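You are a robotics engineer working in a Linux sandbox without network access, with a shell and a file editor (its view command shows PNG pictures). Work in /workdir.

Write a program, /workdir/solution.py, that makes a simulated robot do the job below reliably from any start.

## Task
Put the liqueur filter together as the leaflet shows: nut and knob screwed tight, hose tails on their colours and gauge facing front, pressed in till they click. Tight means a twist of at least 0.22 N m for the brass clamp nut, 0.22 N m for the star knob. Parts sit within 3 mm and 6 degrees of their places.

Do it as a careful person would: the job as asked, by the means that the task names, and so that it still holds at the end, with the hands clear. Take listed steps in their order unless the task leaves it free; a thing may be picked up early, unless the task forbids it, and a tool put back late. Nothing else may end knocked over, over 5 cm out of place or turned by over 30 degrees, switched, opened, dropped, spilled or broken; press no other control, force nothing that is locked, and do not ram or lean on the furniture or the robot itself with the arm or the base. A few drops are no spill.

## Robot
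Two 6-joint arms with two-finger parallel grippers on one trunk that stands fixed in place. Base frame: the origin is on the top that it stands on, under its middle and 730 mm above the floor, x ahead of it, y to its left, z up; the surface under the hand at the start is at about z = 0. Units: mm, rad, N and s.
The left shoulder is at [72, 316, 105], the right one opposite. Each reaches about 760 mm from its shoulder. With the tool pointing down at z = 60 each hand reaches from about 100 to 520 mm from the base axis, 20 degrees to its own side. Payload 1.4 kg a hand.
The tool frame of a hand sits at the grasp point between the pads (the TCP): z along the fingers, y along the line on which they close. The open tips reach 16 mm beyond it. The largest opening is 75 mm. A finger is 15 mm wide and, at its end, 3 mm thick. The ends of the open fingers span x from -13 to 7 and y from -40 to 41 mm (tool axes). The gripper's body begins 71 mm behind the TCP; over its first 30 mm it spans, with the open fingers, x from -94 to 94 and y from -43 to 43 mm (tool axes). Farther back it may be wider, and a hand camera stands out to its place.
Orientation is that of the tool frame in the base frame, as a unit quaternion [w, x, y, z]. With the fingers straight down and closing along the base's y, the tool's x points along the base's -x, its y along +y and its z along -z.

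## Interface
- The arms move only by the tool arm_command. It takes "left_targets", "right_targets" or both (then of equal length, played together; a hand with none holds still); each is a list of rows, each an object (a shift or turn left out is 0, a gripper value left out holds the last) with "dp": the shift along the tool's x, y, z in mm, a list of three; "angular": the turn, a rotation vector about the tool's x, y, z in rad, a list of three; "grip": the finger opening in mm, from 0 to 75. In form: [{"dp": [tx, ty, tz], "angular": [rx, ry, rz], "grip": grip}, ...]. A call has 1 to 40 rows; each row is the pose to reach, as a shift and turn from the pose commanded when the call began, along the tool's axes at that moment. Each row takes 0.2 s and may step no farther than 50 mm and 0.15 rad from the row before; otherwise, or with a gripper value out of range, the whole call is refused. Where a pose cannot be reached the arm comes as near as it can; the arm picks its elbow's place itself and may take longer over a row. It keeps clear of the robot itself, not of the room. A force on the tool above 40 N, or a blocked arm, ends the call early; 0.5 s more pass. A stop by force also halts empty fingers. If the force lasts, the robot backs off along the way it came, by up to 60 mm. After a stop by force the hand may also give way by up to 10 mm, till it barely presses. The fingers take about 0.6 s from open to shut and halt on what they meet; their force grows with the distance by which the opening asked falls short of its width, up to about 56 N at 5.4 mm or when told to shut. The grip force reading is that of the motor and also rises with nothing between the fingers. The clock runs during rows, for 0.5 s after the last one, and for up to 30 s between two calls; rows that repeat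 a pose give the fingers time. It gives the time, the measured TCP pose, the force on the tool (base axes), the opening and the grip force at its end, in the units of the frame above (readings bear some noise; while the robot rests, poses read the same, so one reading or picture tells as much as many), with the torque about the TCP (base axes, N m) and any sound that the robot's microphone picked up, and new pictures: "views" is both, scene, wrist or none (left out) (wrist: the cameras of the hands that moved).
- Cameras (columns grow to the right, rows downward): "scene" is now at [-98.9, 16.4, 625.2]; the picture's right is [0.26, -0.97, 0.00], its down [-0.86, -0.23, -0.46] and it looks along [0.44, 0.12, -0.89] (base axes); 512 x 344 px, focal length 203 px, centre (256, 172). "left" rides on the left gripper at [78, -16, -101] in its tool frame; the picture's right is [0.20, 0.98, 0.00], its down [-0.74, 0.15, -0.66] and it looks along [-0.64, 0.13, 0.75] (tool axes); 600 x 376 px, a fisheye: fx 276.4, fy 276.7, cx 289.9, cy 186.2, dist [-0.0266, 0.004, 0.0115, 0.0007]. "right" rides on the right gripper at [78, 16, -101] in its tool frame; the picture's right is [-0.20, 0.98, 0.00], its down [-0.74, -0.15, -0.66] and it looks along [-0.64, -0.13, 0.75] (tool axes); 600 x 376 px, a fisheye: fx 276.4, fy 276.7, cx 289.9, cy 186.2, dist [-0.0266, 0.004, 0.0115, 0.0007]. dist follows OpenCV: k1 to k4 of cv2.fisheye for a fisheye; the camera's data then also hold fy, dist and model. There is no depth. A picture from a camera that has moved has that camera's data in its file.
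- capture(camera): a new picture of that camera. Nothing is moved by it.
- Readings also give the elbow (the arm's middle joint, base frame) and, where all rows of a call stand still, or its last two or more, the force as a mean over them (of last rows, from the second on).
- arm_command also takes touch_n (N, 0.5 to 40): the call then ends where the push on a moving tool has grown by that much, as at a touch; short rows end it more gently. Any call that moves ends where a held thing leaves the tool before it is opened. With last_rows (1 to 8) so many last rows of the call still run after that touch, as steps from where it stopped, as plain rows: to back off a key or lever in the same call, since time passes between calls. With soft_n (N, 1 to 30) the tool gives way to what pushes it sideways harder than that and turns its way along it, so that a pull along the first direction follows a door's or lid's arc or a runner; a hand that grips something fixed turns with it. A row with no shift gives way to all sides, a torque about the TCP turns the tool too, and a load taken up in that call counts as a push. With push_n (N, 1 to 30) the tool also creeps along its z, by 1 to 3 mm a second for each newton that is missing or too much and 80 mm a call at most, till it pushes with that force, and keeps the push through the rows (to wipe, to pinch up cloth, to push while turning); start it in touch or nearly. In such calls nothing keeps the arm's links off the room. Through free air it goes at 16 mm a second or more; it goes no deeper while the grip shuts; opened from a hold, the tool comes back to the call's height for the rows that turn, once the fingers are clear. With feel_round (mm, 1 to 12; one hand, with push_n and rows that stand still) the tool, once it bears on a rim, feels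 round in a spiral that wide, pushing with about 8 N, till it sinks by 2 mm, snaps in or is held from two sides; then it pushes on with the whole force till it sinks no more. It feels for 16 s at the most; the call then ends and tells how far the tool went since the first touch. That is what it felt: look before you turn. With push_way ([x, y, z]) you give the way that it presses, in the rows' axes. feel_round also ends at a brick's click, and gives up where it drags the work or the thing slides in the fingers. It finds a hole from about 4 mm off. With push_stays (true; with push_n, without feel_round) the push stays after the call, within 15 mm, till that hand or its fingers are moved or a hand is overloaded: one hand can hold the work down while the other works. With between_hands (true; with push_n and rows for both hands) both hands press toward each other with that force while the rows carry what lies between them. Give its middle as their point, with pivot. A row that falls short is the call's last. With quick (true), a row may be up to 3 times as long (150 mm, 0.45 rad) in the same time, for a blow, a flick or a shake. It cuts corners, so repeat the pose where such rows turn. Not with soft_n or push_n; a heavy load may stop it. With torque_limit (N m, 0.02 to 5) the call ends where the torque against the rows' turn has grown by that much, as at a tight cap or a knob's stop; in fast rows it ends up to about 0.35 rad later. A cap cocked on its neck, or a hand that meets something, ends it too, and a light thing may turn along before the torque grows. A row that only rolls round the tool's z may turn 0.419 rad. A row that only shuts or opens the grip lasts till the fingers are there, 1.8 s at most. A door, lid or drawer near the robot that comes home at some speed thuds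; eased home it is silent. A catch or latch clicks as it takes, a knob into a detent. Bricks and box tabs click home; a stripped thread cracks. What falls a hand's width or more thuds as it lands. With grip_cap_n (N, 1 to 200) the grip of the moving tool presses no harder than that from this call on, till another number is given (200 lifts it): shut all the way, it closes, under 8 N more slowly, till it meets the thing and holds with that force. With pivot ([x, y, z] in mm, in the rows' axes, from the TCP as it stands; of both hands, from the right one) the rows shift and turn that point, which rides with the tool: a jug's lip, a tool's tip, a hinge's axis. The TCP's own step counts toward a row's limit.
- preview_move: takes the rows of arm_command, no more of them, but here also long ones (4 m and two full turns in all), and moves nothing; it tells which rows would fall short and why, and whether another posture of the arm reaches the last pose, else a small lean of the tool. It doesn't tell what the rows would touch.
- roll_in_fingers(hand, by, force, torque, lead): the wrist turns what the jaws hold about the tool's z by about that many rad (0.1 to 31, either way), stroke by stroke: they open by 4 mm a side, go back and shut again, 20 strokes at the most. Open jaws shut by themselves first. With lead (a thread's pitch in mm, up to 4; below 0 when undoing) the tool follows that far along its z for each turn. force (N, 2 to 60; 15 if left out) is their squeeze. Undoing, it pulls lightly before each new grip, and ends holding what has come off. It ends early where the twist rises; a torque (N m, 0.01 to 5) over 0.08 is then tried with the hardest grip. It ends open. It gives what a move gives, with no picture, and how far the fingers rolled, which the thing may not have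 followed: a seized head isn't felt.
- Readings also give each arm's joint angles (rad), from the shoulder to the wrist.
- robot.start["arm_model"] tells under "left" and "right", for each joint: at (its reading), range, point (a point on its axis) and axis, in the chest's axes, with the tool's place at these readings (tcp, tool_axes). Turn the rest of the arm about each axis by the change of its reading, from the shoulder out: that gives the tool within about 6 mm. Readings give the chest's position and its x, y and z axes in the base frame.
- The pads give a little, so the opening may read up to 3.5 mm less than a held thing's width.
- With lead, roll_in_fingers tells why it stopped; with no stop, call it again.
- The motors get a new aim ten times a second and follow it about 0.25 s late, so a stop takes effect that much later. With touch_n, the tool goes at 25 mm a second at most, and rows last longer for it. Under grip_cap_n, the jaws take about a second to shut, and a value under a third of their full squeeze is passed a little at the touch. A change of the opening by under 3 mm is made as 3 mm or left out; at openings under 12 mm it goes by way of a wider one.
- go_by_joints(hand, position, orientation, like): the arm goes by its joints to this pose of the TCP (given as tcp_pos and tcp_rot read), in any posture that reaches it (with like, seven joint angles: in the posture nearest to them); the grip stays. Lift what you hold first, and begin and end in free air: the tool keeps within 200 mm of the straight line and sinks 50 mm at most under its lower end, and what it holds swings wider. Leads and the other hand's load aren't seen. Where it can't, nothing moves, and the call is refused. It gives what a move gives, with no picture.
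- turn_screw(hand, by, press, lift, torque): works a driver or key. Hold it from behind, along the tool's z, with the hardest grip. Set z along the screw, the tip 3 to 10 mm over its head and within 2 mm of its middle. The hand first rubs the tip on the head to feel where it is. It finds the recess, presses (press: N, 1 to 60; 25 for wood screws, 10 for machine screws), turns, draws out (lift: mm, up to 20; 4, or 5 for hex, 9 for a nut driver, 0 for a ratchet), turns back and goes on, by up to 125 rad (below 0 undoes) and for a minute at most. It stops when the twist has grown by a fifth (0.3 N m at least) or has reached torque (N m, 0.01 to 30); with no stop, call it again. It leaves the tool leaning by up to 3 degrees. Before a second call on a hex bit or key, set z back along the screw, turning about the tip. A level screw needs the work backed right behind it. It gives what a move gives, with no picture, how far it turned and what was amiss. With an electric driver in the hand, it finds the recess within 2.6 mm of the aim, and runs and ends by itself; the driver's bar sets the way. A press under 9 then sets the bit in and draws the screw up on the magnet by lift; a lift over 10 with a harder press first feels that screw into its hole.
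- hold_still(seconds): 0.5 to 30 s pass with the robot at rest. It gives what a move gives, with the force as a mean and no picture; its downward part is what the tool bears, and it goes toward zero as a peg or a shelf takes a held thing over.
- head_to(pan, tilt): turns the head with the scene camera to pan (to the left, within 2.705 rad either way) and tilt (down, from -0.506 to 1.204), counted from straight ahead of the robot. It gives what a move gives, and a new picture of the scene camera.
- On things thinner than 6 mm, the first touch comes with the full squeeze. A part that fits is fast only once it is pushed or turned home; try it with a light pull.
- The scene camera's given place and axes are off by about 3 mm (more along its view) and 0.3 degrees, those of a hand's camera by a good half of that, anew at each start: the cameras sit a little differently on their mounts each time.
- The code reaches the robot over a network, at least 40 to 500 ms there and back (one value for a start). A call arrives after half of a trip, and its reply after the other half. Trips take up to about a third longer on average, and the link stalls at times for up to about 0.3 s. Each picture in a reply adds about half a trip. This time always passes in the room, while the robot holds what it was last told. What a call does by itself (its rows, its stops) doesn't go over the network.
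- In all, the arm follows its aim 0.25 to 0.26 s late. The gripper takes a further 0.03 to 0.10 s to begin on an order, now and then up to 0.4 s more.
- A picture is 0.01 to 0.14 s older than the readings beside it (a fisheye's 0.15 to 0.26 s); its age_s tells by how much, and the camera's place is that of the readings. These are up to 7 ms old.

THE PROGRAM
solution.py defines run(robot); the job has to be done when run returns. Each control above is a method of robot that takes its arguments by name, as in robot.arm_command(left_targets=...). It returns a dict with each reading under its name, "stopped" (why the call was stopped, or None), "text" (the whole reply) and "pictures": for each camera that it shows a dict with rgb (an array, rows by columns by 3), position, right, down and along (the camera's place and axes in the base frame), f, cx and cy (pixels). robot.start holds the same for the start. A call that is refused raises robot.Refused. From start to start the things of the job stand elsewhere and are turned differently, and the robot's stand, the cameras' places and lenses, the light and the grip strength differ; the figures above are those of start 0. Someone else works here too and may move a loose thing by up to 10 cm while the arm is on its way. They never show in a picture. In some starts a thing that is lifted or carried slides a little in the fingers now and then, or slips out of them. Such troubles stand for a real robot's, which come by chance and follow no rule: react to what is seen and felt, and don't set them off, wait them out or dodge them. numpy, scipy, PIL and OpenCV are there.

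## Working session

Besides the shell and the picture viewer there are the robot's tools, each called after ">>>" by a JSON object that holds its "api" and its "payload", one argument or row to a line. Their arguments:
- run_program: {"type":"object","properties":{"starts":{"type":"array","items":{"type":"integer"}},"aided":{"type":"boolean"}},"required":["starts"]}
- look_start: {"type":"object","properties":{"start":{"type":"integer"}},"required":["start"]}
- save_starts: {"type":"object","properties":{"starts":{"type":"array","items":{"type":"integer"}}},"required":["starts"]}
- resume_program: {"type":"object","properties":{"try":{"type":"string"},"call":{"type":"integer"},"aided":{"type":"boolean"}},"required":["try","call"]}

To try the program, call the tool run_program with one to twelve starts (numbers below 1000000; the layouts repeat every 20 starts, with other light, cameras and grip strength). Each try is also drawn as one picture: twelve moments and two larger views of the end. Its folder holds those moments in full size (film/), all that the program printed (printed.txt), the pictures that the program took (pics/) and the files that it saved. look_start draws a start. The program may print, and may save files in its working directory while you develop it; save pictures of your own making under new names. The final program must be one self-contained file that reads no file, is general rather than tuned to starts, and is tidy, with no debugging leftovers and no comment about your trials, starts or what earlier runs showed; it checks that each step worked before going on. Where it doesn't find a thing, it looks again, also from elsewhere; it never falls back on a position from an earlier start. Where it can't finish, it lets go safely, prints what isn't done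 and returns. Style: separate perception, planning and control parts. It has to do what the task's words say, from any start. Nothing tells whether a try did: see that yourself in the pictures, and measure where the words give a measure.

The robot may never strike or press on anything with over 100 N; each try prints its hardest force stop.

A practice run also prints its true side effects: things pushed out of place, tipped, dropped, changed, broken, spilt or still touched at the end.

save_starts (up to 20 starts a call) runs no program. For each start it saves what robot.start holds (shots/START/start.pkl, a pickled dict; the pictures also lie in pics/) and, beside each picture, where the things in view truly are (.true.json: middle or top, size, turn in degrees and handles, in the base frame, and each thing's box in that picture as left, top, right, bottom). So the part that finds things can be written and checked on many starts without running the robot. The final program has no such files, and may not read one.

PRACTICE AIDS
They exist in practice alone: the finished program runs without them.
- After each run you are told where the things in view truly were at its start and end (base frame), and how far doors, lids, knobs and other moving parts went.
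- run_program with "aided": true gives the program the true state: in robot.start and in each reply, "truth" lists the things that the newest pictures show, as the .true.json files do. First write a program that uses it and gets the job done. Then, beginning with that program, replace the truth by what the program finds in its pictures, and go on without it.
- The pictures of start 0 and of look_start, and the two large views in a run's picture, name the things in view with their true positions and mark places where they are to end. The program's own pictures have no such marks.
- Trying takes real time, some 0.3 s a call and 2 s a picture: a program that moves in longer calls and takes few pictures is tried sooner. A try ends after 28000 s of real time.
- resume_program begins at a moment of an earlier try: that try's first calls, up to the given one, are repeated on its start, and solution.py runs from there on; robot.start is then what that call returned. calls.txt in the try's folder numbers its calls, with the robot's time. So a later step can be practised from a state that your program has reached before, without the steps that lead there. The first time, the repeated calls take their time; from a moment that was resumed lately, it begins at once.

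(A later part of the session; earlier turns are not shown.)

```bash
cd /workdir && cat src/e_control.py src/f_scout.py
```

```text
from d_planning import *
# ======================================================================================
# Control
# ======================================================================================


class Link:
    """The robot's calls and its newest readings."""

    def __init__(self, robot):
        self.robot, self.start = robot, robot.start
        self.readings, self.clicks = dict(robot.start), 0

    def call(self, name, **arguments):
        reply = getattr(self.robot, name)(**arguments)
        self.readings.update(reply)
        self.clicks += any(sound in str(reply.get("heard")) for sound in ("snap", "click"))
        return reply


class Arm:
    """Moves one hand. Joint angles and poses are the true ones, as far as they are known."""

    FRICTION = vec(4.5, 10, 10, 7, 5.5, 5.5) * 1e-3
    DITHER = vec(12, 24, 24, 16, 13, 14) * 1e-3
    FADE = (1.1, 0.93, 0.77, 0.62, 0.48, 0.35, 0.22)
    STIFFNESS = vec(78, 80, 80, 12, 10, 10) * 1e3
    BACKLASH = vec(3.0, 0.5, 0.5, 0.5, 2.2, 1.0) * 1e-3

    def __init__(self, link, hand):
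        self.link, self.hand = link, hand
        start = link.readings
        self.model = self.chain = Chain(start["arm_model"][hand], vec(*start["chest position"]))
        self.offset, self.way, self.sag = np.zeros((3, 6))
        self.aim, self.push = self.read_pose, np.zeros(3)
        self.given_mount = self.mount = self.aim.inv @ camera_pose(start["pictures"][hand])
        self.load = self.other = self.parking = None
        self.held_width = 0.0

    def correct(self, offset, shift):
        start = self.link.start
        self.chain = Chain(start["arm_model"][self.hand], vec(*start["chest position"]) + shift)
        self.offset = offset

    def reading(self, name):
        return self.link.readings[f"{self.hand}_{name}"]

    @property
    def read_pose(self):
        w, x, y, z = self.reading("tcp_rot")
        return Pose(self.reading("tcp_pos"), Rotation.from_quat([x, y, z, w]).as_matrix())

    @property
    def width(self):
        return float(self.reading("grip_width"))

    @property
    def q(self):
        return self.true_joints(self.read_pose)

    @property
    def pose(self):
        return self.chain.pose(self.q)

    def true_joints(self, read_pose):
        q = self.model.solve(read_pose)
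        if q is None:
            q = np.delete(self.reading("joint angles"), 2)
        return q + self.offset - self.BACKLASH * self.way

    def room(self, q):
        return self.chain.room(q - self.offset)

    def joints(self, pose, spare=0.03):
        """The joint angles for a pose, or None if it is out of reach."""
        q = self.chain.solve(pose)
        return q if q is not None and self.room(q) >= spare else None

    def call(self, name, **arguments):
        """One of the robot's own routines, after which the commanded pose is set anew."""
        reply = self.link.call(name, hand=self.hand, **arguments)
        self.resync()
        return reply

    def resync(self):
        self.aim, self.push = self.read_pose, np.zeros(3)
        try:
            self.link.call("go_by_joints", hand=self.hand, position=list(self.reading("tcp_pos")),
                           orientation=list(self.reading("tcp_rot")),
                           like=list(self.reading("joint angles")))
        except self.link.robot.Refused:
            pass

    def send(self, aims, grip=None, **options):
        """Sends commanded poses as rows. The reply tells under "short" if the arm fell short."""
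        chain = [self.aim]
        for aim in aims:
            last, step = chain[-1], aim.minus(chain[-1])
            count = int(max(norm(step[:3]) / 48, norm(step[3:]) / 0.145)) + 1
            chain += [last.toward(aim, (i + 1) / count) for i in range(count)]
        for first in range(1, len(chain), 40):
            batch, rows = chain[first:first + 40], []
            for aim in batch:
                step = self.aim.inv @ aim
                rows.append({"dp": step.p.tolist(), "angular": rotvec(step.R).tolist()})
            if grip is not None:
                rows[0]["grip"] = float(np.clip(grip, 0, 75))
            final = first + 40 >= len(chain)
            extra = {k: v for k, v in options.items() if final or k != "views"}
            reply = self.link.call("arm_command", **{self.hand + "_targets": rows}, **extra)
            self.aim = batch[-1]
            reply["short"] = bool(reply["stopped"]) or any("out of reach" in key for key in reply)
            if reply["short"] or {"push_n", "soft_n"} & set(options):
                self.resync()
                break
        return reply

    def give(self, q, force):
        """How far each joint yields when the tool pushes with a force."""
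        return force @ self.chain.jacobian(q)[:3] / self.STIFFNESS

    def rocking(self, q):
        """The dither's swing of each joint, signed so that the fingertips stay as still as they can."""
        swings = self.DITHER * np.array([(1, *signs) for signs in product((1, -1), repeat=5)])
        tips = self.chain.jacobian(q, self.chain.pose(q)(UP * 20))[:3]
        return swings[np.linalg.norm(swings @ tips.T, axis=1).argmin()]

    def follow(self, path, pace=35.0, rest=0, push=(0, 0, 0), dither=False, **options):
        """Follows joint waypoints at a pace in mm per row.

        Each joint is led by what it gives under the force with which the tool is to push at the
        end, and by its friction. A dither that fades at the end frees the joints of friction instead.
        """
        path = np.array([self.q, *path])
        poses = [self.chain.pose(q) for q in path]
        steps = np.array([b.minus(a) for a, b in zip(poses, poses[1:])])
        lengths = np.maximum(np.linalg.norm(steps[:, :3], axis=1), np.linalg.norm(steps[:, 3:], axis=1) * 280)
        along, growth = np.r_[0, np.cumsum(lengths + 1e-6)], vec(*push) - self.push
        rows = int(max(along[-1] / pace, norm(growth) / 3)) + 1
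        shares = np.r_[0.35, np.arange(1, rows), rows - 0.35, rows] / rows if rows > 1 else np.ones(1)
        swings = np.zeros(len(shares))
        if dither:
            swings = np.repeat([0.75] * (rows // 2) + list(self.FADE) + [0], 2)[:-1]
            swings *= (-1) ** (np.arange(len(swings))[::-1] + 1 >> 1)
            shares = np.minimum(np.arange(1, len(swings) + 1) / rows, 1)
        aims, last, rocking = [], path[0], self.rocking(path[-1])
        for share, swung in zip(shares, swings):
            q = vec(*[np.interp(share * along[-1], along, angles) for angles in path.T])
            self.way = np.where(np.abs(q - last) > 6e-4, np.sign(q - last), self.way) * (not dither)
            wanted = q - self.offset + (self.FRICTION + self.BACKLASH) * self.way + self.sag + rocking * swung
            wanted += self.give(q, self.push + growth * share)
            aims.append(self.model.pose(np.clip(wanted, self.chain.low + 0.004, self.chain.high - 0.004)))
            last = q
        self.push = vec(*push)
        return self.send(aims + aims[-1:] * rest, **options)

    def line(self, goal, pace=15.0, **options):
        """Moves the tool straight to a pose."""
        path = straight(self, self.pose, goal)
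        if path is None:
            raise Trouble("a straight move is out of reach")
        return self.follow(path, pace, **options)

    def settle(self, goal, tolerance=1.0, tries=2, pace=8.0, **options):
        """Moves straight to a pose in free air and learns how far the arm sags there."""
        for _ in range(tries):
            reply = self.line(goal, pace, dither=True, **options)
            if reply["short"]:
                break
            self.sag = np.clip(self.sag + 0.85 * (self.chain.solve(goal) - self.q), -0.035, 0.035)
            if norm(self.pose(UP * 20) - goal(UP * 20)) <= tolerance:
                break
        return reply

    def feel_round(self, radius, force):
        """Lets the robot search for a hole under the tool, pushing straight down."""
        return self.stay(3, push_n=force, feel_round=radius, push_way=(self.pose.R.T @ -UP).tolist())

    def stay(self, rows=1, **options):
        return self.send([self.aim] * rows, **options)

    def view(self, reply=None):
        """The hand camera's picture from a reply, or a new one, with the camera at its true place."""
        reply = reply or self.link.call("capture", camera=self.hand)
        picture = reply["pictures"][self.hand]
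        return self.view_at(picture, self.true_joints(camera_pose(picture) @ self.given_mount.inv) - self.offset, self.width)

    def view_at(self, picture, angles, width=75):
        tool = self.chain.pose(angles + self.offset)
        return View(picture, tool @ self.mount, [(hand_shape(self.hand, round(width)), tool)], tool, self, angles)

    def squeeze(self, force):
        return self.stay(grip=0, grip_cap_n=force)

    def holds(self):
        """Whether the load is still between the pads."""
        self.squeeze(self.load.kind.squeeze)
        return self.width > max(self.held_width - 8, 2)

    def release(self, opening):
        self.stay(grip=opening)
        self.load, self.sag = None, np.zeros(6)

    def carry(self, pose, pace, **options):
        """Takes the load straight to a pose."""
        reply = self.line(pose @ self.load.pose.inv, pace, **options)
        if reply["short"]:
            raise Trouble(f"the hand with the {self.load.kind.name} was stopped")
        return reply

    def gives_to_pull(self, force):
        """Whether the load follows a light pull upward. The first pull only takes up the slack."""
        self.follow([self.q], push=UP * force)
        height = self.pose.p[2]
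        self.follow([self.q], push=UP * force)
        rise = self.pose.p[2] - height
        note("rise", rise)
        self.relax()
        return rise > 2

    def relax(self):
        """Takes back any push and stays where the tool is."""
        return self.follow([self.q])

    def haul(self, goal):
        """Draws a gripped thing over the table and tells whether it is still in the hand."""
        pull = unit(flat(goal.p - self.pose.p)) * 14
        self.follow([self.q], push=pull)
        for _ in range(int(norm(goal.p - self.pose.p) / 50) + 2):
            rest = flat(goal.p - self.pose.p)
            if norm(rest) < 8:
                break
            stage = goal.shifted(unit(rest) * min(0, 60 - norm(rest)))
            if self.line(stage, 12, push=pull, rest=1)["short"]:
                return False
            note("haul", pull, self.pose.minus(stage) * DEG, self.width, self.reading("ft_force"))
            pull = pull + 0.3 * flat(stage.p - self.pose.p)
            pull *= min(1, 28 / norm(pull))
        self.relax()
        return True
from e_control import *
# ======================================================================================
# Moving about and looking
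# ======================================================================================


class Mover:
    """Moves the arms among the known things."""

    def __init__(self, robot):
        self.link, self.world = Link(robot), World()
        self.arms = [Arm(self.link, hand) for hand in HANDS]
        self.arms[0].other, self.arms[1].other = self.arms[::-1]
        self.choose_parking()

    def choose_parking(self):
        for arm in self.arms:
            arm.parking = parking(self.world, arm)

    def raise_arms(self):
        for arm in self.arms:
            high = raised(arm, arm.q, 200)
            arm.follow([*np.linspace(arm.q, high, 5)[1:], *np.linspace(high, arm.parking, 12)[1:]], grip=75)

    def travel(self, arm, goal, grip=None, picture=True):
        """Takes the arm to a posture by a free way. Gives the last reply."""
        if goal is None:
            raise Trouble("a place is out of reach")
        space, width = Space(self.world, arm), max(arm.width, grip or 0)
        stops = space.route(arm.q, goal, width, arm.load)
        tight = [space.gap(q, width, arm.load) < 27 for q in stops]
        path = []
        for i in range(1, len(stops)):
            path += list(np.linspace(stops[i - 1], stops[i], 13)[1:])
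            last = i == len(stops) - 1
            if last or any(tight[i - 1:i + 2]):
                near = len(path) == 12 and norm(arm.chain.pose(stops[i]).p - arm.pose.p) < 90
                options = {"rest": 1, "views": "wrist"} if last and picture else {}
                reply, path = arm.follow(path, 20 if near else 35, grip=grip, **options), []
                if reply["short"]:
                    note("short", reply["stopped"], [k for k in reply if "reach" in k])
                    raise Trouble(f"the {arm.hand} arm was stopped on its way")
        return reply

    def park(self, arm):
        if np.abs(arm.parking - arm.q).max() > 0.06:
            self.travel(arm, arm.parking, picture=False)

    def withdraw(self, arm, distance=45):
        """Takes the open hand away from what it has let go. Gives the reply, with a picture."""
        return arm.follow(Space(self.world, arm).way_out(arm.width, distance), 15, rest=1, views="wrist")


class Scout(Mover):
    """Finds out where things are and keeps the world up to date."""

    FAR, NEAR = (230, 205, 19), (165, 170, 0)
    INNER = ((-85, NEAR), (-30, NEAR), (-35, FAR), (0, FAR))
    OUTER = ((35, FAR), (30, NEAR), (85, NEAR), (125, NEAR))

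    def look(self, arm, reply=None, without=None):
        """A hand camera's view, in which the mounted parts hide other things."""
        view = arm.view(reply)
        view.blockers += [(part.kind.shape, part.pose) for part in self.world.parts if part.mounted and part is not without]
        return view

    def look_from(self, arm, azimuth, reach, height, pitch):
        """The view from a place around an arm's foot, as a list that is empty if it cannot get there."""
        postures = (arm.joints(radial_pose(arm, azimuth, reach, height, pitch + lean)) for lean in (0, 3, 6, 9))
        q = next((q for q in postures if q is not None), None)
        if q is None or arm.load or Space(self.world, arm, other_parked=True).gap(q, 75) < 20:
            return []
        self.park(arm.other)
        try:
            return [self.look(arm, self.travel(arm, q, 75))]
        except NoWay:
            return []

    def look_round(self, stations, aside=0):
        return [view for arm, side in zip(self.arms, (1, -1)) for azimuth, place in stations
                for view in self.look_from(arm, side * (azimuth + aside), *place)]

    def look_at(self, place, asides=(0,)):
        """Views of a place on the table from the nearer arm."""
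        arm = min(self.arms, key=lambda arm: norm(flat(place) - arm.chain.foot))
        azimuth, reach = heading(place - arm.chain.foot), norm(flat(place) - arm.chain.foot)
        stations = [(max(reach - 30, 150), 170, 0)] * (reach < 320) + [(np.clip(reach - 128, 170, 440), 205, 19)]
        views = []
        for aside in asides:
            views += next(filter(None, (self.look_from(arm, azimuth + aside, *station) for station in stations)), [])
        return views

    def locate_base(self):
        """The base's pose as the head's camera has it."""
        for pan in (0, 0.3, -0.3, 0.6, -0.6):
            picture = self.link.call("head_to", pan=pan, tilt=1.05)["pictures"]["scene"]
            seen = find_base(View(picture, camera_pose(picture)))
            if seen:
                note("located", seen.support, seen.pose.p, seen.pose.yaw)
                return Pose(flat(seen.pose.p), spin(UP, seen.pose.yaw))
        raise Trouble("the filter's base is nowhere to be seen")

    def study_base(self, arm):
        """Views of the base with the wrist in several postures. They also tell the camera's true place."""
        base = self.world.base
        azimuth, reach, views = heading(base.p - arm.chain.foot), min(norm(base.p - arm.chain.foot), 470), []
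        for aside, back, height, pitch, roll in ((0, 90, 215, 22, 0), (14, 130, 210, 19, -30), (-10, 40, 225, 29, 25)):
            pose = radial_pose(arm, azimuth + aside, reach - back, height, pitch)
            q = arm.joints(Pose(pose.p, pose.R @ spin(UP, -roll)))
            if q is not None:
                views.append(arm.view(self.travel(arm, q)))
        self.park(arm)
        arm.mount = camera_mount(arm.hand, arm.given_mount, [View(self.link.start["pictures"][arm.hand], Pose()), *views])
        return [arm.view_at(view.picture, view.angles) for view in views]

    def calibrate(self, views, reach, marks=()):
        """Finds the arms' joint errors from views of the base and of landmarks. Gives the views set right."""
        rolls = range(-(reach // 4), reach // 4 + 1, 2)
        sightings = [(view, view.seek(BASE, self.world.base, spread(30, 30, 8, 8), reach, rolls)) for view in views]
        sightings = [(view, seen) for view, seen in sightings if seen.support > 0.55 and seen.share > 0.5]
        note("cal", [(view.arm.hand[0], round(seen.support, 2)) for view, seen in sightings], len(marks))
        if {view.arm for view, _ in sightings} != set(self.arms):
            raise Trouble("a hand's camera did not find the base")
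        errors, self.world.base = arm_errors(self.arms, sightings, self.world.base, marks)
        for arm, error in errors.items():
            note("errors", np.degrees(error[0]), error[1])
            arm.correct(*error)
        return [view.arm.view_at(view.picture, view.angles) for view in views]

    def missing(self, kind):
        """How many parts of a kind are not accounted for."""
        return kind.count - sum(part.kind is kind for part in self.world.parts + [a.load for a in self.arms if a.load])

    def take_stock(self, views, kinds):
        for view in views:
            view.blockers.append((BASE, self.world.base))
        for kind in kinds:
            if self.missing(kind):
                found = inventory(views, kind, self.world.things() + PLATES, self.missing(kind))
                note("found", kind.name, [(part.middle, round(part.pose.tilt)) for part in found])
                self.world.parts += found

    def survey(self):
        """Finds the base, the boards and the parts, and calibrates the arms on them."""
        world = self.world
        world.base = self.locate_base()
        views = self.calibrate([view for arm in self.arms for view in self.study_base(arm)], 32)
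        views += self.look_round(self.INNER)
        world.add_boards(find_boards(views, []))
        self.choose_parking()
        views += self.look_round(self.OUTER)
        views = self.calibrate(views, 16, landmarks(views))
        for view in views:
            keep(view)
        self.take_stock(views, KINDS)
        world.add_boards(find_boards(views, world.parts))
        self.choose_parking()
        for kind in KINDS:
            self.search(kind)

    def search(self, kind, near=None):
        """Looks for missing parts of a kind, first near a place and then all over the table."""
        wanted = self.missing(kind) - 1
        if self.missing(kind) and near is not None:
            self.take_stock(self.look_at(near, (-14, 14)), [kind])
        for aside in (14, -14):
            if self.missing(kind) > max(wanted, 0):
                self.take_stock(self.look_round(self.INNER + self.OUTER, aside), KINDS)

    def see_base(self, view, reach=14):
        """The base's pose as a hand camera has it."""
        base = self.world.base
        _, start = view.slide(BASE, base, reach)
        seen = view.fit(BASE, start, spread(6, 2, 0.4, 3), (8, 6, 5, 4, 3, 2, 2), base)
        note("base", round(seen.support, 2), round(seen.share, 2), seen.pose.minus(base) * DEG)
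        keep(view, [(BASE, seen.pose)])
        if seen.support < 0.42 or seen.share < 0.1:
            raise Trouble("the base is not where it was")
        self.world.move_base(seen.pose)
        return seen.pose

    def see_part(self, view, part, reach):
        """Looks for a loose part where it should be, or else nearby, and updates its pose."""
        kind, before = part.kind, part.pose
        seen = track(view, part, before, reach)
        if seen.score < 0.6 or before.tilt > 45 and reach > 8:
            for other in find_parts(view, kind, self.world.things(part) + PLATES, part.middle)[:1]:
                seen = other if other.score > seen.score + 0.04 else seen
        note("see", kind.name, seen.score, seen.support, seen.share, seen.pose.minus(before) * DEG)
        keep(view, [(kind.shape, seen.pose)])
        if not seen.score and seen.support < 0.7:
            self.world.parts.remove(part)
            raise Lost(kind, part.middle)
        part.pose = like(part, seen.pose)
        if norm(part.pose.p - before.p) > 12 or between(part.pose.axis, before.axis) > 14:
            part.pose = squared(kind, part.pose)
            raise Trouble(f"the {kind.name} is not as it was")

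    def see_load(self, arm, view):
        """Measures how the held part sits in the hand."""
        load = arm.load
        seen = track_load(view, load)
        pose = view.tool.inv @ seen.pose
        note("load", seen.support, seen.share, pose.minus(load.pose) * DEG)
        keep(view, [(load.kind.shape, seen.pose)])
        if seen.support > 0.45:
            load.pose = like(load, pose)
        return seen.support > 0.45

    def aim(self, arm, reply, seat):
        """Measures the load and the base in one view; gives a seat on the base as that view has it."""
        view, load = self.look(arm, reply), arm.load
        if not self.see_load(arm, view):
            raise Trouble(f"the {load.kind.name} has slid in the hand")
        held = [(load.kind.shape, view.tool @ load.pose)] * (load.kind is not BOWL)
        view.blockers += held
        base = self.see_base(view)
        if load.kind is KNOB:
            view.blockers = view.blockers[:1] + held
            _, start = view.slide(NECK, base, 8, 1)
            neck = view.fit(NECK, start, spread(4, 2, 0.1, 0.1), (4, 3, 2, 2), base)
            note("neck", neck.support, neck.share, neck.pose(seat.p) - base(seat.p))
            keep(view, [(NECK, neck.pose)])
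            base = neck.pose if neck.support > 0.45 else base
        return base @ seat

    def is_seated(self, view, part):
        """Whether a view shows a part that counts as mounted at its place on the base."""
        seat = self.world.base.inv @ part.pose
        view.blockers.append((part.kind.shape, part.pose))
        expected = self.see_base(view) @ seat
        view.blockers.pop()
        seen = refit(view, part.kind, expected, spread(1.5, 0.7, 0.5, 5), 4)
        off = seen.pose.minus(expected)
        colour = view.agreement(part.kind, seen.pose) if part.kind.colours else 1.0
        note("seated", colour, seen.support, seen.share, off * DEG)
        keep(view, [(part.kind.shape, seen.pose)])
        return seen.support > 0.4 and colour > 0.45 and norm(off[:2]) < 5 and abs(off[2]) < 5
```

```bash
cd /workdir && cat src/g_job.py devrun.py show.py
```

```text
from f_scout import *
# ======================================================================================
# The job
# ======================================================================================


class Job(Scout):
    """The leaflet's steps, each with its checks and its retries."""

    TRIES, TWIST = 6, 0.45
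    ASIDES = (0, 1.8, -1.8, 0, 3.2, -3.2)

    def __init__(self, robot):
        super().__init__(robot)
        self.shunned, self.last_seen = [], {}

    # ---------------------------------------------------------------- getting ready

    def bring_base(self):
        """Slides the base by its sleeve to where the hands can work on it from above."""
        world = self.world
        for _ in range(5):
            spot, gain = base_spot(world, self.arms)
            note("spot", world.base.p, world.base.yaw, spot, gain)
            if gain < 1:
                return
            arm, R = haul_grip(world, self.arms, spot)
            self.park(arm.other)
            ready = arm.joints(sleeve_hold(world.base.p, R).shifted(-R[:, 2] * 80), 0)
            self.see_base(self.look(arm, self.travel(arm, ready, 50)))
            arm.settle(sleeve_hold(world.base.p, R), 1.5)
            arm.squeeze(200)
            arm.haul(sleeve_hold(spot, R))
            world.move_base(Pose(arm.pose((-4, 0, -6)), world.base.R))
            arm.release(60)
            arm.line(arm.pose.shifted(-R[:, 2] * 60 + UP * 60), 25)
            self.park(arm)
            world.move_base(self.locate_base())

    # ---------------------------------------------------------------- taking and putting down

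    def take(self, move):
        arm, part, grasp = move.arm, move.part, move.grasp

        def target(back=0.0):
            return part.pose @ grasp.tool @ Pose(-UP * back)

        self.park(arm.other)
        self.shunned.append((arm, target()))
        self.see_part(self.look(arm, self.travel(arm, arm.joints(target(APPROACH), 0), grasp.opening)), part, 10)
        self.see_part(self.look(arm, arm.settle(target(26), 3, views="wrist")), part, 6)
        skim = 2.0 * (Space(self.world, arm).over_floor(target(), grasp.opening) < 2)
        arm.line(target().shifted(-UP * skim), 5, dither=True)
        held = arm.pose.inv @ part.pose
        note("at", arm.pose.minus(target()) * DEG)
        arm.squeeze(part.kind.squeeze)
        note("width", arm.width, arm.reading("grip_force"))
        if not -5 < arm.width - grasp.width < 4:
            arm.release(grasp.opening)
            self.withdraw(arm)
            raise Trouble(f"the fingers missed the {part.kind.name}")
        self.world.parts.remove(part)
        lifted = part.pose.shifted(UP * 25)
        part.pose, arm.load, arm.held_width = centred(held, grasp), part, arm.width
        reply = arm.line(arm.pose.shifted(UP * 25), 10, rest=1, views="wrist")
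        if reply["short"] or not self.see_load(arm, self.look(arm, reply)):
            raise Trouble(f"the {part.kind.name} did not come up with the hand")
        self.shunned.pop()

    def let_go(self, arm, pose, mounted):
        """Opens the hand and takes it away; the load is noted at a pose. Gives the view of it."""
        part = arm.load
        arm.release(opened(arm.held_width + 2))
        part.pose, part.mounted = pose, mounted
        self.world.parts.append(part)
        return self.look(arm, self.withdraw(arm), part)

    def hover(self, arm, pose, height):
        """Brings the load to a little more than a height over a pose."""
        tool = pose.shifted(UP * height) @ arm.load.pose.inv
        q = arm.joints(tool, -0.02)
        self.park(arm.other)
        return self.travel(arm, None if q is None else raised(arm, q, tool.p[2] + 12))

    def put_down(self, arm, goal):
        """Sets the load on the table or stands it in its port."""
        part, way = arm.load, placing(Space(self.world, arm, other_parked=True), arm.load.pose, arm.held_width, goal)
        if way is None:
            raise Trouble(f"the {part.kind.name} cannot be put down as it is held")
        if goal.on_base:
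            self.enter_port(arm, way.seat, goal.entry)
        else:
            self.see_load(arm, self.look(arm, self.hover(arm, way.seat, goal.entry)))
            arm.settle(way.seat.shifted(UP * 12) @ part.pose.inv, 2)
            arm.carry(way.seat.shifted(UP * (way.release - 2)), 3, dither=True)
        view = self.let_go(arm, arm.pose @ part.pose, False)
        self.see_part(view, part, 8)
        part.pose = squared(part.kind, part.pose)

    def set_aside(self, arm):
        """Empties a hand onto a free place of the table."""
        self.put_down(arm, Goal(table_seats(self.world, [arm], arm.load), 30, 12, on_base=False))

    def fetch(self, kind, goal):
        """Gets a part into a hand so that it can go to its goal. Gives the arm and the way."""
        for _ in range(5):
            for arm in self.arms:
                if arm.load:
                    space = Space(self.world, arm, other_parked=True)
                    way = arm.load.kind is kind and placing(space, arm.load.pose, arm.held_width, goal)
                    if way:
                        return arm, way
                    self.set_aside(arm)
            if kind in self.last_seen or not self.world.loose(kind):
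                self.search(kind, self.last_seen.pop(kind, None))
            if not self.world.loose(kind):
                raise Trouble(f"the {kind.name} is nowhere to be seen")
            move = Planner(self.world, self.arms, self.shunned).next_move(self.world.loose(kind), goal)
            note("plan", kind.name, move.part.middle, move.arm.hand, move.cost, move.grasp.family, "direct" if move.goal is goal else "stand" if move.goal.on_base else "table")
            self.take(move)
            if move.goal is not goal:
                self.put_down(move.arm, move.goal)
        raise Trouble(f"no grasp of the {kind.name} would do")

    def line_up(self, arm, seat, height, reply=None, aside=0.0, tolerance=1.0):
        """Steers the load by sight to a height over a seat on the base; gives the seat as last seen.

        The camera is least sure of how far away the seat is, so a new try aims a little nearer or farther.
        """
        def aimed(reply):
            seen = self.aim(arm, reply, seat)
            return seen.shifted(unit(flat(seen.p - arm.pose(arm.mount.p))) * aside)

        load, seen = arm.load, aimed(reply)
        for _ in range(4):
            reply = arm.settle(seen.shifted(UP * height) @ load.pose.inv, tries=1, views="wrist")
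            if reply["short"]:
                raise Trouble(f"the hand with the {load.kind.name} was stopped")
            seen = aimed(reply)
            off = (arm.pose @ load.pose).minus(seen.shifted(UP * height))
            note("off", off * DEG)
            if norm(off[:2]) < tolerance and abs(off[2]) < 2.5 and norm(off[3:]) < 0.04:
                break
        return seen

    # ---------------------------------------------------------------- the steps

    def stack(self, kind, height, drop):
        """Lets a part down over the rod."""
        world, goal = self.world, rod_goal(height, drop)
        if kind in self.last_seen and self.fell_in_place(kind, height):
            return
        arm, way = self.fetch(kind, goal)
        part = arm.load
        reply = self.hover(arm, world.base @ way.seat, goal.entry)
        seat = self.line_up(arm, way.seat, goal.entry, reply, tolerance=1.0 if kind is NUT else 1.6)
        try:
            top = 42 if kind in (SEAL, BOWL) else goal.entry
            if top < goal.entry:
                arm.carry(seat.shifted(UP * top), 8, dither=True)
                seat = self.line_up(arm, way.seat, top)
            for z in sorted({max(top - 22, way.release), way.release}, reverse=True):
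                reply = arm.carry(seat.shifted(UP * z), 5, dither=True, views="wrist")
                held = part.pose
                self.see_load(arm, self.look(arm, reply))
                lag = (arm.pose @ part.pose).p[2] - seat.p[2] - z
                note("down", z, lag, arm.reading("ft_force"))
                if z > way.release and (lag > 6 or between(held.axis, part.pose.axis) > 10):
                    raise Trouble(f"the {kind.name} caught on the rod")
        except Trouble:
            arm.line(arm.pose.shifted(UP * (seat.p[2] + goal.entry - (arm.pose @ part.pose).p[2])), 10)
            raise
        if not self.is_seated(self.let_go(arm, world.base @ Pose(UP * height), True), part):
            world.parts.remove(part)
            raise Lost(kind, world.base.p)

    def fell_in_place(self, kind, height):
        """Whether a missing part has come to rest at its place on the rod."""
        part = Part(kind, self.world.base @ Pose(UP * height), True)
        if norm(flat(self.last_seen[kind] - part.pose.p)) > 70:
            return False
        votes = [self.is_seated(view, part) for view in self.look_at(self.world.base.p, (-12, 12))]
        if votes and all(votes):
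            self.world.parts.append(part)
            del self.last_seen[kind]
        return part in self.world.parts

    def start_knob(self):
        """Sets the knob on the rod's end and turns it until its thread holds."""
        goal = rod_goal(KNOB_SEAT, THREAD_TRAVEL, 70)
        arm, way = self.fetch(KNOB, goal)
        reply = self.hover(arm, self.world.base @ way.seat, goal.entry)
        for aside in self.ASIDES:
            seat, reply = self.line_up(arm, way.seat, goal.entry, reply, aside, 0.8), None
            arm.carry(seat.shifted(UP * 4), 1.5, dither=True)
            start, middle = arm.pose, arm.pose(arm.load.pose.p)
            note("knob at", middle - seat.p)
            path = [arm.joints(start.turned(spin(UP, -angle), middle), -0.04) for angle in range(5, 71, 5)]
            arm.follow([arm.q] + [q for q in path if q is not None], 30, push=-UP * 6)
            if not arm.gives_to_pull(6):
                self.let_go(arm, self.world.base @ Pose(UP * (KNOB_SEAT + THREAD_TRAVEL)), True)
                return
            arm.line(arm.pose.shifted(UP * 6), 5)
        raise Trouble("the knob's thread did not take")

    def tighten(self, kind, seat, height, depth):
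        """Screws a part down stroke by stroke, held at a height and so deep between the pads, till it is tight."""
        world, part = self.world, self.world.mounted(kind)[0]
        strokes = plan_strokes(world, self.arms, world.base(UP * height), depth)
        arm = strokes.arm
        note("strokes", arm.hand, strokes.pitch, strokes.sweep)
        self.park(arm.other)
        ready = raised(arm, arm.joints(strokes.tool(0), 0), height + 35)
        strokes.point = self.see_base(self.look(arm, self.travel(arm, ready, 58)))(UP * height)
        arm.settle(strokes.tool(0), 1.0)
        tight = False
        for _ in range(int(3600 / (2 * strokes.sweep))):
            arm.follow(strokes.arc(strokes.sweep), 40)
            arm.squeeze(15)
            if not 30 < arm.width < 44:
                break
            stopped = arm.follow(strokes.arc(-strokes.sweep, strokes.sweep / 90), 30, torque_limit=0.2)["stopped"]
            note("stroke", round(strokes.angle), arm.width, stopped, arm.reading("ft_force"), arm.reading("wrist_torque")[2])
            arm.stay(grip=52)
            tight = bool(stopped) and self.pull_tight(strokes)
            if tight:
                break
        arm.release(58)
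        arm.follow(strokes.arc(0), 40)
        self.withdraw(arm)
        if not tight:
            raise Trouble(f"the {kind.name} did not get tight")
        part.pose = world.base @ Pose(UP * seat)

    def pull_tight(self, strokes):
        """Turns on in small steps with the hardest grip; tells whether the wanted twist was reached."""
        arm, half = strokes.arm, min(strokes.sweep, 30)
        arm.follow(strokes.arc(half + 6), 40)
        idle = arm.follow(strokes.arc(half), 10, rest=2)[arm.hand + "_wrist_torque"][2]
        arm.squeeze(200)
        for angle in np.arange(half - 2, -half, -2.0):
            arm.follow([arm.joints(strokes.tool(angle), -0.1)], rest=2)
            twist = arm.reading("wrist_torque")[2] - max(idle, 0)
            note("twist", round(strokes.angle, 1), idle, twist, arm.width)
            if twist > self.TWIST:
                break
        arm.relax()
        arm.stay(grip=52)
        return twist > self.TWIST

    def enter_port(self, arm, seat, entry):
        """Brings the held fitting's spigot into its port. Gives the seat as it was seen."""
        def height():
            return (arm.pose @ arm.load.pose).p[2] - seen.p[2]

        arm.squeeze(200)
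        reply = self.hover(arm, self.world.base @ seat, entry)
        for aside in self.ASIDES:
            seen, reply = self.line_up(arm, seat, 17, reply, aside, 0.8), None
            arm.carry(seen.shifted(UP * 3), 1.2, dither=True)
            note("entered", height())
            if height() > 6:
                arm.carry(seen.shifted(UP * 6), 2, push=-UP * 9, rest=2)
                arm.relax()
                note("pushed", height())
            if height() < 8:
                return seen
            arm.carry(seen.shifted(UP * 19), 4)
        raise Trouble(f"the {arm.load.kind.name} did not enter its port")

    def plug(self, kind):
        """Presses a fitting into its port till it clicks."""
        goal = port_goal(kind)
        arm, way = self.fetch(kind, goal)
        part, clicks = arm.load, self.link.clicks
        seat = self.enter_port(arm, way.seat, goal.entry)
        for force in (6, 12, 17, 22, 27, 31, 35):
            if self.link.clicks == clicks:
                arm.line(seat @ part.pose.inv, 3, push=-UP * force, rest=2)
                note("press", force, (arm.pose @ part.pose).minus(seat) * DEG, arm.reading("ft_force"))
        arm.relax()
        if self.link.clicks == clicks:
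            arm.line(arm.pose.shifted(UP * 25), 5)
            raise Trouble(f"the {kind.name} did not click")
        self.is_seated(self.let_go(arm, self.world.base @ way.seat, True), part)

    def steps(self):
        """What is to be done, in the leaflet's order."""
        def step(name, action, *arguments):
            return name, lambda: action(*arguments)

        steps = [step("find the parts", self.survey), step("draw the base near", self.bring_base),
                 step("lay in the seal", self.stack, SEAL, DECK, 32)]
        for i, (kind, height) in enumerate(zip(STACK, STACK_HEIGHTS)):
            steps.append(step(f"stack {kind.name} {i // 2 + 1}", self.stack, kind, height, max(SLEEVE_TOP + 2 - height, 4)))
        steps += [step("put on the clamp nut", self.stack, NUT, NUT_SEAT + THREAD_TRAVEL + 2, 6),
                  step("tighten the clamp nut", self.tighten, NUT, NUT_SEAT, NUT_SEAT + 11, 8),
                  step("put on the bowl", self.stack, BOWL, BOWL_SEAT, 4),
                  step("start the star knob", self.start_knob),
                  step("tighten the star knob", self.tighten, KNOB, KNOB_SEAT, KNOB_SEAT + 20, -3)]
        return steps + [step(f"press in the {kind.name}", self.plug, kind) for kind in (GAUGE, BLUE, YELLOW)]

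    # ---------------------------------------------------------------- when things go wrong

    def recover(self, trouble):
        """Takes note of what was lost, gets the hands clear and checks where the base stands."""
        if isinstance(trouble, Lost):
            self.last_seen[trouble.kind] = trouble.place
        for arm in self.arms:
            if arm.push.any():
                arm.relax()
            if arm.load and not arm.holds():
                self.last_seen[arm.load.kind] = arm.pose.p
                arm.load, arm.sag = None, np.zeros(6)
            self.park(arm)
        if self.world.base:
            base = self.locate_base()
            if norm(base.p - self.world.base.p) > 10 or abs(wrap(base.yaw - self.world.base.yaw)) > 5:
                self.world.move_base(base)

    def attempt(self, name, action):
        """Tries a step until it works; tells whether it did."""
        trouble = None
        for _ in range(self.TRIES):
            try:
                if trouble:
                    self.recover(trouble)
                action()
                return True
            except (Trouble, self.link.robot.Refused) as new:
                trouble = new
                print(f"{name}: {trouble}")
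                note("TROUBLE", name, trouble)
        return False

    def finish(self):
        """Sets down whatever is still held and takes the hands clear."""
        for arm in self.arms:
            if arm.load:
                self.attempt("set down a part", lambda: arm.load and self.set_aside(arm))
            self.attempt("take the hand clear", lambda: self.park(arm))

    def work(self):
        steps = self.steps()
        self.raise_arms()
        while steps and self.attempt(*steps[0]):
            steps.pop(0)
        self.finish()
        print("Not done: " + ", ".join(name for name, _ in steps) if steps else "The filter is put together.")


def run(robot):
    Job(robot).work()
"""Development wrapper: notes, kept pictures, checkpoints, truth comparisons."""
import sys,builtins,pickle,time,traceback,os; sys.path.insert(0,"/workdir/src"); sys.path.insert(0,"/workdir")
import numpy as np,cv2
np.set_printoptions(precision=1,suppress=True,linewidth=200)
LOG=[]; KEPT=[]; CLOCK=[None]; TRUTH={}; STOP=[None]
def note(*a):
    t=CLOCK[0].readings['t'] if CLOCK[0] else 0
    LOG.append('%5.0f '%t+' '.join('%.2f'%x if isinstance(x,float) else str(x) for x in a).replace('array','').replace('np.float64',''))
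def keep(v,items=(),tag=''):
    P=dict(v.picture); P['rgb']=cv2.imencode('.png',P['rgb'])[1]
    KEPT.append((len(LOG),tag,P,(v.pose.p,v.pose.R),[v.project(p(v.visible_edges(s,p)[0])) for s,p in items],
                 dict(tool=v.tool,angles=v.angles,items=[(SHN.get(id(s)),p) for s,p in items],blockers=[(SHN.get(id(s),HANDW.get(id(s))),p) for s,p in v.blockers],truth=TRUTH.get('last'))))
    if LOG: LOG[-1]+=' #%d'%(len(KEPT)-1)
builtins.note=note; builtins.keep=keep; builtins.DEG=np.array([1,1,1,57.3,57.3,57.3])
from g_job import *
import c_vision,e_control,b_models
NAMES={'bowl seal':SEAL,'drain disc':DISC,'filter pad':PAD,'brass clamp nut':NUT,'star knob':KNOB,'filter bowl':BOWL,'blue hose tail':BLUE,'yellow hose tail':YELLOW,'pressure gauge':GAUGE}
RN={v:k for k,v in NAMES.items()}
SHN={id(k.shape):k.name for k in KINDS}; SHN.update({id(BASE):'base',id(NECK):'neck'}); HANDW={}
_hs=e_control.hand_shape
def hs(h,w):
    s=_hs(h,w); HANDW[id(s)]=(h,w); return s
e_control.hand_shape=hs
def shape_of(n): return hs(*n) if isinstance(n,tuple) else {'base':BASE,'neck':NECK,**{k.name:k.shape for k in KINDS}}[n]
def kept_view(K):
    P=dict(K[2]); P['rgb']=cv2.imdecode(P['rgb'],1); X=K[5]
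    return View(P,Pose(*K[3]),[(shape_of(n),p) for n,p in X['blockers']],X['tool'])
TRACE=[]; _call=Link.call
def traced(self,name,**k):
    r=_call(self,name,**k); h=k.get('hand') or ('left' if 'left_targets' in k else 'right' if 'right_targets' in k else None)
    if r.get('truth') and r.get('pictures'):
        TRUTH['last']=r['truth']
        for x in r['truth']:
            if x['name']=='filter base': TRUTH['base']=x
    if h:
        odd={a:b for a,b in r.items() if not a.startswith(('left_','right_','chest','head')) and 'allow a turn' not in a and a not in('t','text','pictures','truth','stopped')}
        TRACE.append('%d %.1f %s %s n%d %s -> p%s w%.1f g%.0f F%s T%s %s %s'%(len(TRACE),r['t'],name[:4],h[0],len(k.get(h+'_targets',[])),{a:b for a,b in k.items() if 'targets' not in a and a not in('hand','like','position','orientation','views')} or '',np.array(r[h+'_tcp_pos']),r[h+'_grip_width'],r[h+'_grip_force'],np.array(r[h+'_ft_force']),r[h+'_wrist_torque'],r['stopped'] or '',odd or ''))
        if r['stopped'] and 'torque_limit' not in k: note('STOPPED',r['stopped'][:150])
        if r.get('heard'): note('HEARD',r['heard'])
    else: TRACE.append('%d %s'%(len(TRACE),name))
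    return r
Link.call=traced
def true_of(kind,near):
    xs=[x for x in TRUTH.get('last',[]) if x['name']==RN[kind]]
    return min(xs,key=lambda x:norm(vec(*x['centre'])-near),default=None)
def tell(tag,kind,middle,ref=None):
    x=true_of(kind,middle)
    if x and 'base' in TRUTH:
        b=TRUTH['base']; B=Pose(flat(b['centre']),spin(UP,b['yaw'])); c=vec(*x['centre'])
        note('   TRUE',tag,kind.name,(c-middle) if ref is None else B.inv(c)-ref*[1,1,0],'tilt',x.get('tilt'),'yaw',round(wrap(x['yaw']-b['yaw'])),x.get('foot_top_z'))
_lu=Job.line_up
def lu(self,arm,seat,*a,**k):
    r=_lu(self,arm,seat,*a,**k); tell('lined',arm.load.kind,arm.pose(arm.load.middle),seat.p); return r
Job.line_up=lu
_lg=Job.let_go
def lg(self,arm,pose,mounted):
    part=arm.load; r=_lg(self,arm,pose,mounted); tell('let go',part.kind,part.middle,self.world.base.inv(pose.p) if mounted else None); return r
Job.let_go=lg
def checkpoint(job,name):
    pk=lambda p:p and (p.kind.name,p.pose,p.mounted); w=job.world
    st={k:v for k,v in job.link.start.items() if k not in('truth','pictures')}; st['pictures']={h:{k:v for k,v in p.items() if k!='rgb'} for h,p in job.link.start['pictures'].items()}
    CKS[name]=pickle.dumps((st,{k:v for k,v in job.link.readings.items() if k not in('truth','pictures')},[{k:(pk(v) if k=='load' else v) for k,v in vars(a).items() if k not in('link','other')} for a in job.arms],
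        dict(base=w.base,parts=[pk(p) for p in w.parts],boards=[(s is BOWL_BOARD,p) for s,p in w.boards])))
CKS={}
def restore(robot,path,index):
    st,rd,A,W=pickle.loads(pickle.load(open(path+'/cks.pkl','rb'))[index]); up=lambda p:p and Part([k for k in KINDS if k.name==p[0]][0],p[1],p[2])
    class R: start=st
    job=Job(R); job.link.readings.update(rd)
    if robot: job.link.robot=robot; job.link.readings.update(robot.start)
    for a,d in zip(job.arms,A): vars(a).update(d); a.load=up(a.load)
    w=job.world; w.base=W['base']; w.parts=[up(p) for p in W['parts']]; w.add_boards([(BOWL_BOARD if b else DISC_BOARD,p) for b,p in W['boards']]); return job
def main(robot,path=None,first=0,last=99):
    job=restore(robot,path,first) if path else Job(robot); CLOCK[0]=job.link; t0=time.process_time(); said=builtins.print; builtins.print=lambda *a,**k:None; out='done'
    try:
        if not path: job.raise_arms()
        for i,(name,action) in enumerate(job.steps()):
            if first<=i<=last:
                checkpoint(job,i); note('STEP',i,name,'t=%.1f'%job.link.readings['t'])
                if not job.attempt(name,action): out='FAILED '+name; break
        checkpoint(job,last+1); note('END','t=%.1f'%job.link.readings['t'])
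        if last==99: job.finish()
    except Exception: note('CRASH',traceback.format_exc()); out='CRASH'
    builtins.print=said
    open('trace.txt','w').write('\n'.join(TRACE)+'\n'); open('log.txt','w').write('\n'.join(LOG)+'\n'); pickle.dump(CKS,open('cks.pkl','wb')); pickle.dump(KEPT,open('kept.pkl','wb')); print(out,'cpu %.0f'%(time.process_time()-t0))
"""show.py RUN pics [cols size crop]: sheet of kept pictures with overlays"""
import sys,glob,pickle,cv2,numpy as np; sys.path.insert(0,"/workdir/src")
from dev import sheet
def show(specs,cols=4,size=400,R=None,marks=True):
    ims=[]
    for spec in specs.split('+'):
        run,idx=spec.split(':'); d=sorted(glob.glob(f'/workdir/runs/{run.replace("s","_start")}'))[-1]; K=pickle.load(open(d+'/kept.pkl','rb'))
        for i in (range(len(K)) if idx=='all' else [j for a in idx.split(',') for j in (range(int(a.split('-')[0]),min(len(K),int(a.split('-')[-1])+1)))]):
            _,tag,P,_,U=K[i][:5]; rgb=cv2.imdecode(P['rgb'],1); A=np.vstack(U) if U and sum(map(len,U)) else None
            c=(A.min(0)+A.max(0))/2 if A is not None else np.array([290,200.]); r=R or (max(50,(A.max(0)-A.min(0)).max()*.8) if A is not None else 190)
            k=size/2/r; M=np.array([[k,0,size/2-k*c[0]],[0,k,size/2-k*c[1]]]); im=cv2.warpAffine(rgb,M,(size,size),flags=cv2.INTER_CUBIC)
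            if A is not None and marks:
                for u in A[::2]*k+M[:,2]: cv2.circle(im,tuple((u*4).round().astype(int)),3,(255,0,255),-1,cv2.LINE_AA,2)
            cv2.putText(im,f'{run}:{i} {tag}',(3,14),0,.45,(255,255,0),1,cv2.LINE_AA); ims.append(im)
    sheet(ims,min(cols,len(ims)),'/workdir/v/a.png')
if __name__=='__main__':
    a=sys.argv[1:]; show(a[0],*[int(x) for x in a[1:]])
```

```bash
cd /workdir && sed -n '/STEP 9 /,$p' runs/037_start0/log.txt | cut -c1-170 | grep -v -E "rate|base [01]" | head -90
```

```text
  455 STEP 9 stack drain disc 4 t=455.1
  455 plan drain disc [ 55.7 467.    8.3] left 0.28 (20, 8.5) direct
  463 see drain disc 0.92 0.88 1.00 [ 1.  -0.4 -0.2  0.1  0.  -0. ] #110
  465 see drain disc 0.94 0.90 1.00 [-1.   0.3 -0.  -0.   0.   0. ] #111
  467 at [  8.9 -14.4  44.9   0.    0.1  -0.4]
  471 width 0.00 30.10
  474 TROUBLE stack drain disc 4 the fingers missed the drain disc
  479 located 0.60 [304.4 158.2   0. ] -97.55
  479 plan drain disc [ 55.8 466.8   8.1] left 0.38 (20, 8.5) direct
  483 see drain disc 0.92 0.89 1.00 [-2.7  2.1  0.6  0.1  0.1  0. ] #112
  486 see drain disc 0.91 0.87 1.00 [-0.5 -0.  -0.9  0.1  0.1  0. ] #113
  488 at [-5.5 -2.6 17.9 -0.2  0.  -0.1]
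  492 width 0.00 6.80
  495 TROUBLE stack drain disc 4 the fingers missed the drain disc
  499 located 0.60 [304.3 158.2   0. ] -97.54
  499 plan drain disc [ 52.6 468.9   7.8] left 0.43 (20, 8.5) direct
  505 see drain disc 0.95 0.94 1.00 [ 5.  -2.4 -0.  -0.2 -0.2 -0. ] #114
  507 see drain disc 0.95 0.94 1.00 [-0.7  0.4  0.3  0.   0.   0. ] #115
  509 at [10.6 -5.2 51.7 -0.5 -0.1  0.3]
  513 width 0.00 31.80
  516 TROUBLE stack drain disc 4 the fingers missed the drain disc
  522 located 0.60 [304.3 158.2   0. ] -97.54
  522 plan drain disc [ 56.8 466.8   8.1] left 0.58 (20, 8.5) direct
  526 see drain disc 0.89 0.84 1.00 [-3.2  2.5 -0.3  0.   0.1  0. ] #116
  528 see drain disc 0.87 0.83 1.00 [-0.5  0.4  0.2  0.   0.  -0. ] #117
  530 at [-16.2  -4.9  53.4   0.9  -0.1   0.3]
  534 width 0.00 4.00
  537 TROUBLE stack drain disc 4 the fingers missed the drain disc
  541 located 0.60 [304.3 158.2   0. ] -97.52
  541 plan drain disc [ 53.1 469.7   8. ] left 0.71 (20, 8.5) direct
  548 see drain disc 0.96 0.95 1.00 [ 3.6 -2.6 -0.5 -0.  -0.1 -0. ] #118
  552 see drain disc 0.93 0.88 1.00 [ 0.3 -0.   0.6  0.   0.1  0. ] #119
  554 at [ 4.6  1.6 14.5 -0.7 -0.1 -0.1]
  558 width 0.00 39.60
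  561 TROUBLE stack drain disc 4 the fingers missed the drain disc
  567 located 0.60 [304.4 158.2   0. ] -97.55
  567 plan drain disc [ 57.  467.1   8. ] left 0.83 (-20, 8.5) direct
  571 see drain disc 0.87 0.78 1.00 [-3.5 -2.6 -2.2 -0.2 -0.1 -0. ] #120
  576 see drain disc 0.83 0.74 1.00 [-0.3  2.  -0.7 -0.  -0.  -0. ] #121
  581 at [ 1.6 -1.1  2.9 -0.2  0.2 -0.1]
  583 width 56.90 26.20
  584 load 0.74 0.90 [-0.7  0.6 -0.6 -0.2 -0.4 -0.1] #122
  593 load 0.78 0.88 [-0.1 -0.1 -0.  -0.1 -0.1 -0. ] #123
  598 load 0.78 0.89 [-0.   0.   0.  -0.1 -0.1 -0. ] #125
  598 off [-1.5 -0.2 -1.9  0.1  0.5  0.3]
  598    TRUE lined drain disc [  0.   0. 176.] tilt 1 yaw 164 [171.0, 181.0]
  602 load 0.84 0.91 [ 3.7 -0.6 -2.7 -0.1  0.2 -0. ] #127
  602 down 53.90 2.70 [0.0, -1.1, 1.2]
  608 load 0.73 0.91 [-0.3  0.  -0.4 -0.1 -0.1 -0. ] #128
  608 down 0.00 2.33 [-0.7, -1.6, -0.4]
  612    TRUE let go drain disc [ 0.  0. 99.] tilt 0 yaw 164 [94.0, 104.0]
  612 seated 0.93 0.84 0.98 [ 1.1  0.9  1.2 -0.2  0.1 -0.1] #130
  612 STEP 10 put on the clamp nut t=611.6
  612 plan clamp nut [207.3 433.   17.4] left 0.14 (20, 9) direct
  621 see clamp nut 0.93 0.88 1.00 [-0.   0.1 -1.1 -0.   0.1  0. ] #131
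  626 see clamp nut 0.89 0.86 1.00 [-0.  1.  1.  0. -0. -0.] #132
  631 at [-1.2  0.2 -1.4 -0.2  0.2 -0.1]
  633 width 33.80 27.10
  635 load 0.89 0.66 [-0.9 -0.   0.7 -0.  -0.2  0. ] #133
  640 load 0.97 0.66 [-0.3 -0.   0.3 -0.1 -0.4  0. ] #134
  644 load 0.96 0.66 [ 0.3 -0.1 -0.4  0.  -0.2 -0. ] #136
  644 off [-2.3  1.9 -2.1  0.4  0.3  0. ]
  648 load 0.96 0.66 [-0.3  0.1  0.3 -0.  -0.1  0. ] #138
  648 off [ 0.1 -1.2 -0.4  0.   0.2  0. ]
  652 load 0.95 0.66 [-0.1  0.   0.1 -0.1 -0.1  0. ] #140
  652 off [ 0.   0.1 -0.9 -0.1 -0.4 -0. ]
  652    TRUE lined clamp nut [  0.   0. 175.] tilt 0 yaw 97 [168.0, 182.0]
  657 load 0.96 0.66 [-0.2 -0.   0.2 -0.   0.   0. ] #142
  657 down 33.90 -0.26 [0.9, 0.2, -2.1]
  662 load 0.84 0.66 [ 0.3 -0.  -0.2 -0.1 -0.3  0. ] #143
  662 down 0.00 1.00 [0.1, -0.3, -0.5]
  665    TRUE let go clamp nut [  0.   0. 121.] tilt 0 yaw 98 [114.0, 128.0]
  665 seated 0.40 0.90 1.00 [-0.3  0.   1.  -0.1 -0.2  0. ] #145
  665 TROUBLE put on the clamp nut the clamp nut is gone from where it was
  671 located 0.57 [304.5 158.2   0. ] -97.54
  679 seated 0.49 0.84 0.76 [ 0.5 -0.3  0.1 -0.1 -0.2 -0. ] #147
  679 seated 0.39 0.93 0.33 [ 1.5  1.4  0.3 -0.2 -0.1  0. ] #149
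  685 found clamp nut []
  720 found clamp nut []
  752 found clamp nut []
  752 TROUBLE put on the clamp nut the clamp nut is nowhere to be seen
  756 located 0.56 [304.5 158.1   0. ] -97.55
  792 found clamp nut []
  824 found clamp nut []
  824 TROUBLE put on the clamp nut the clamp nut is nowhere to be seen
  828 located 0.56 [304.5 158.1   0. ] -97.55
  865 found clamp nut []
  897 found clamp nut []
  897 TROUBLE put on the clamp nut the clamp nut is nowhere to be seen
  901 located 0.57 [304.5 158.2   0. ] -97.55
```

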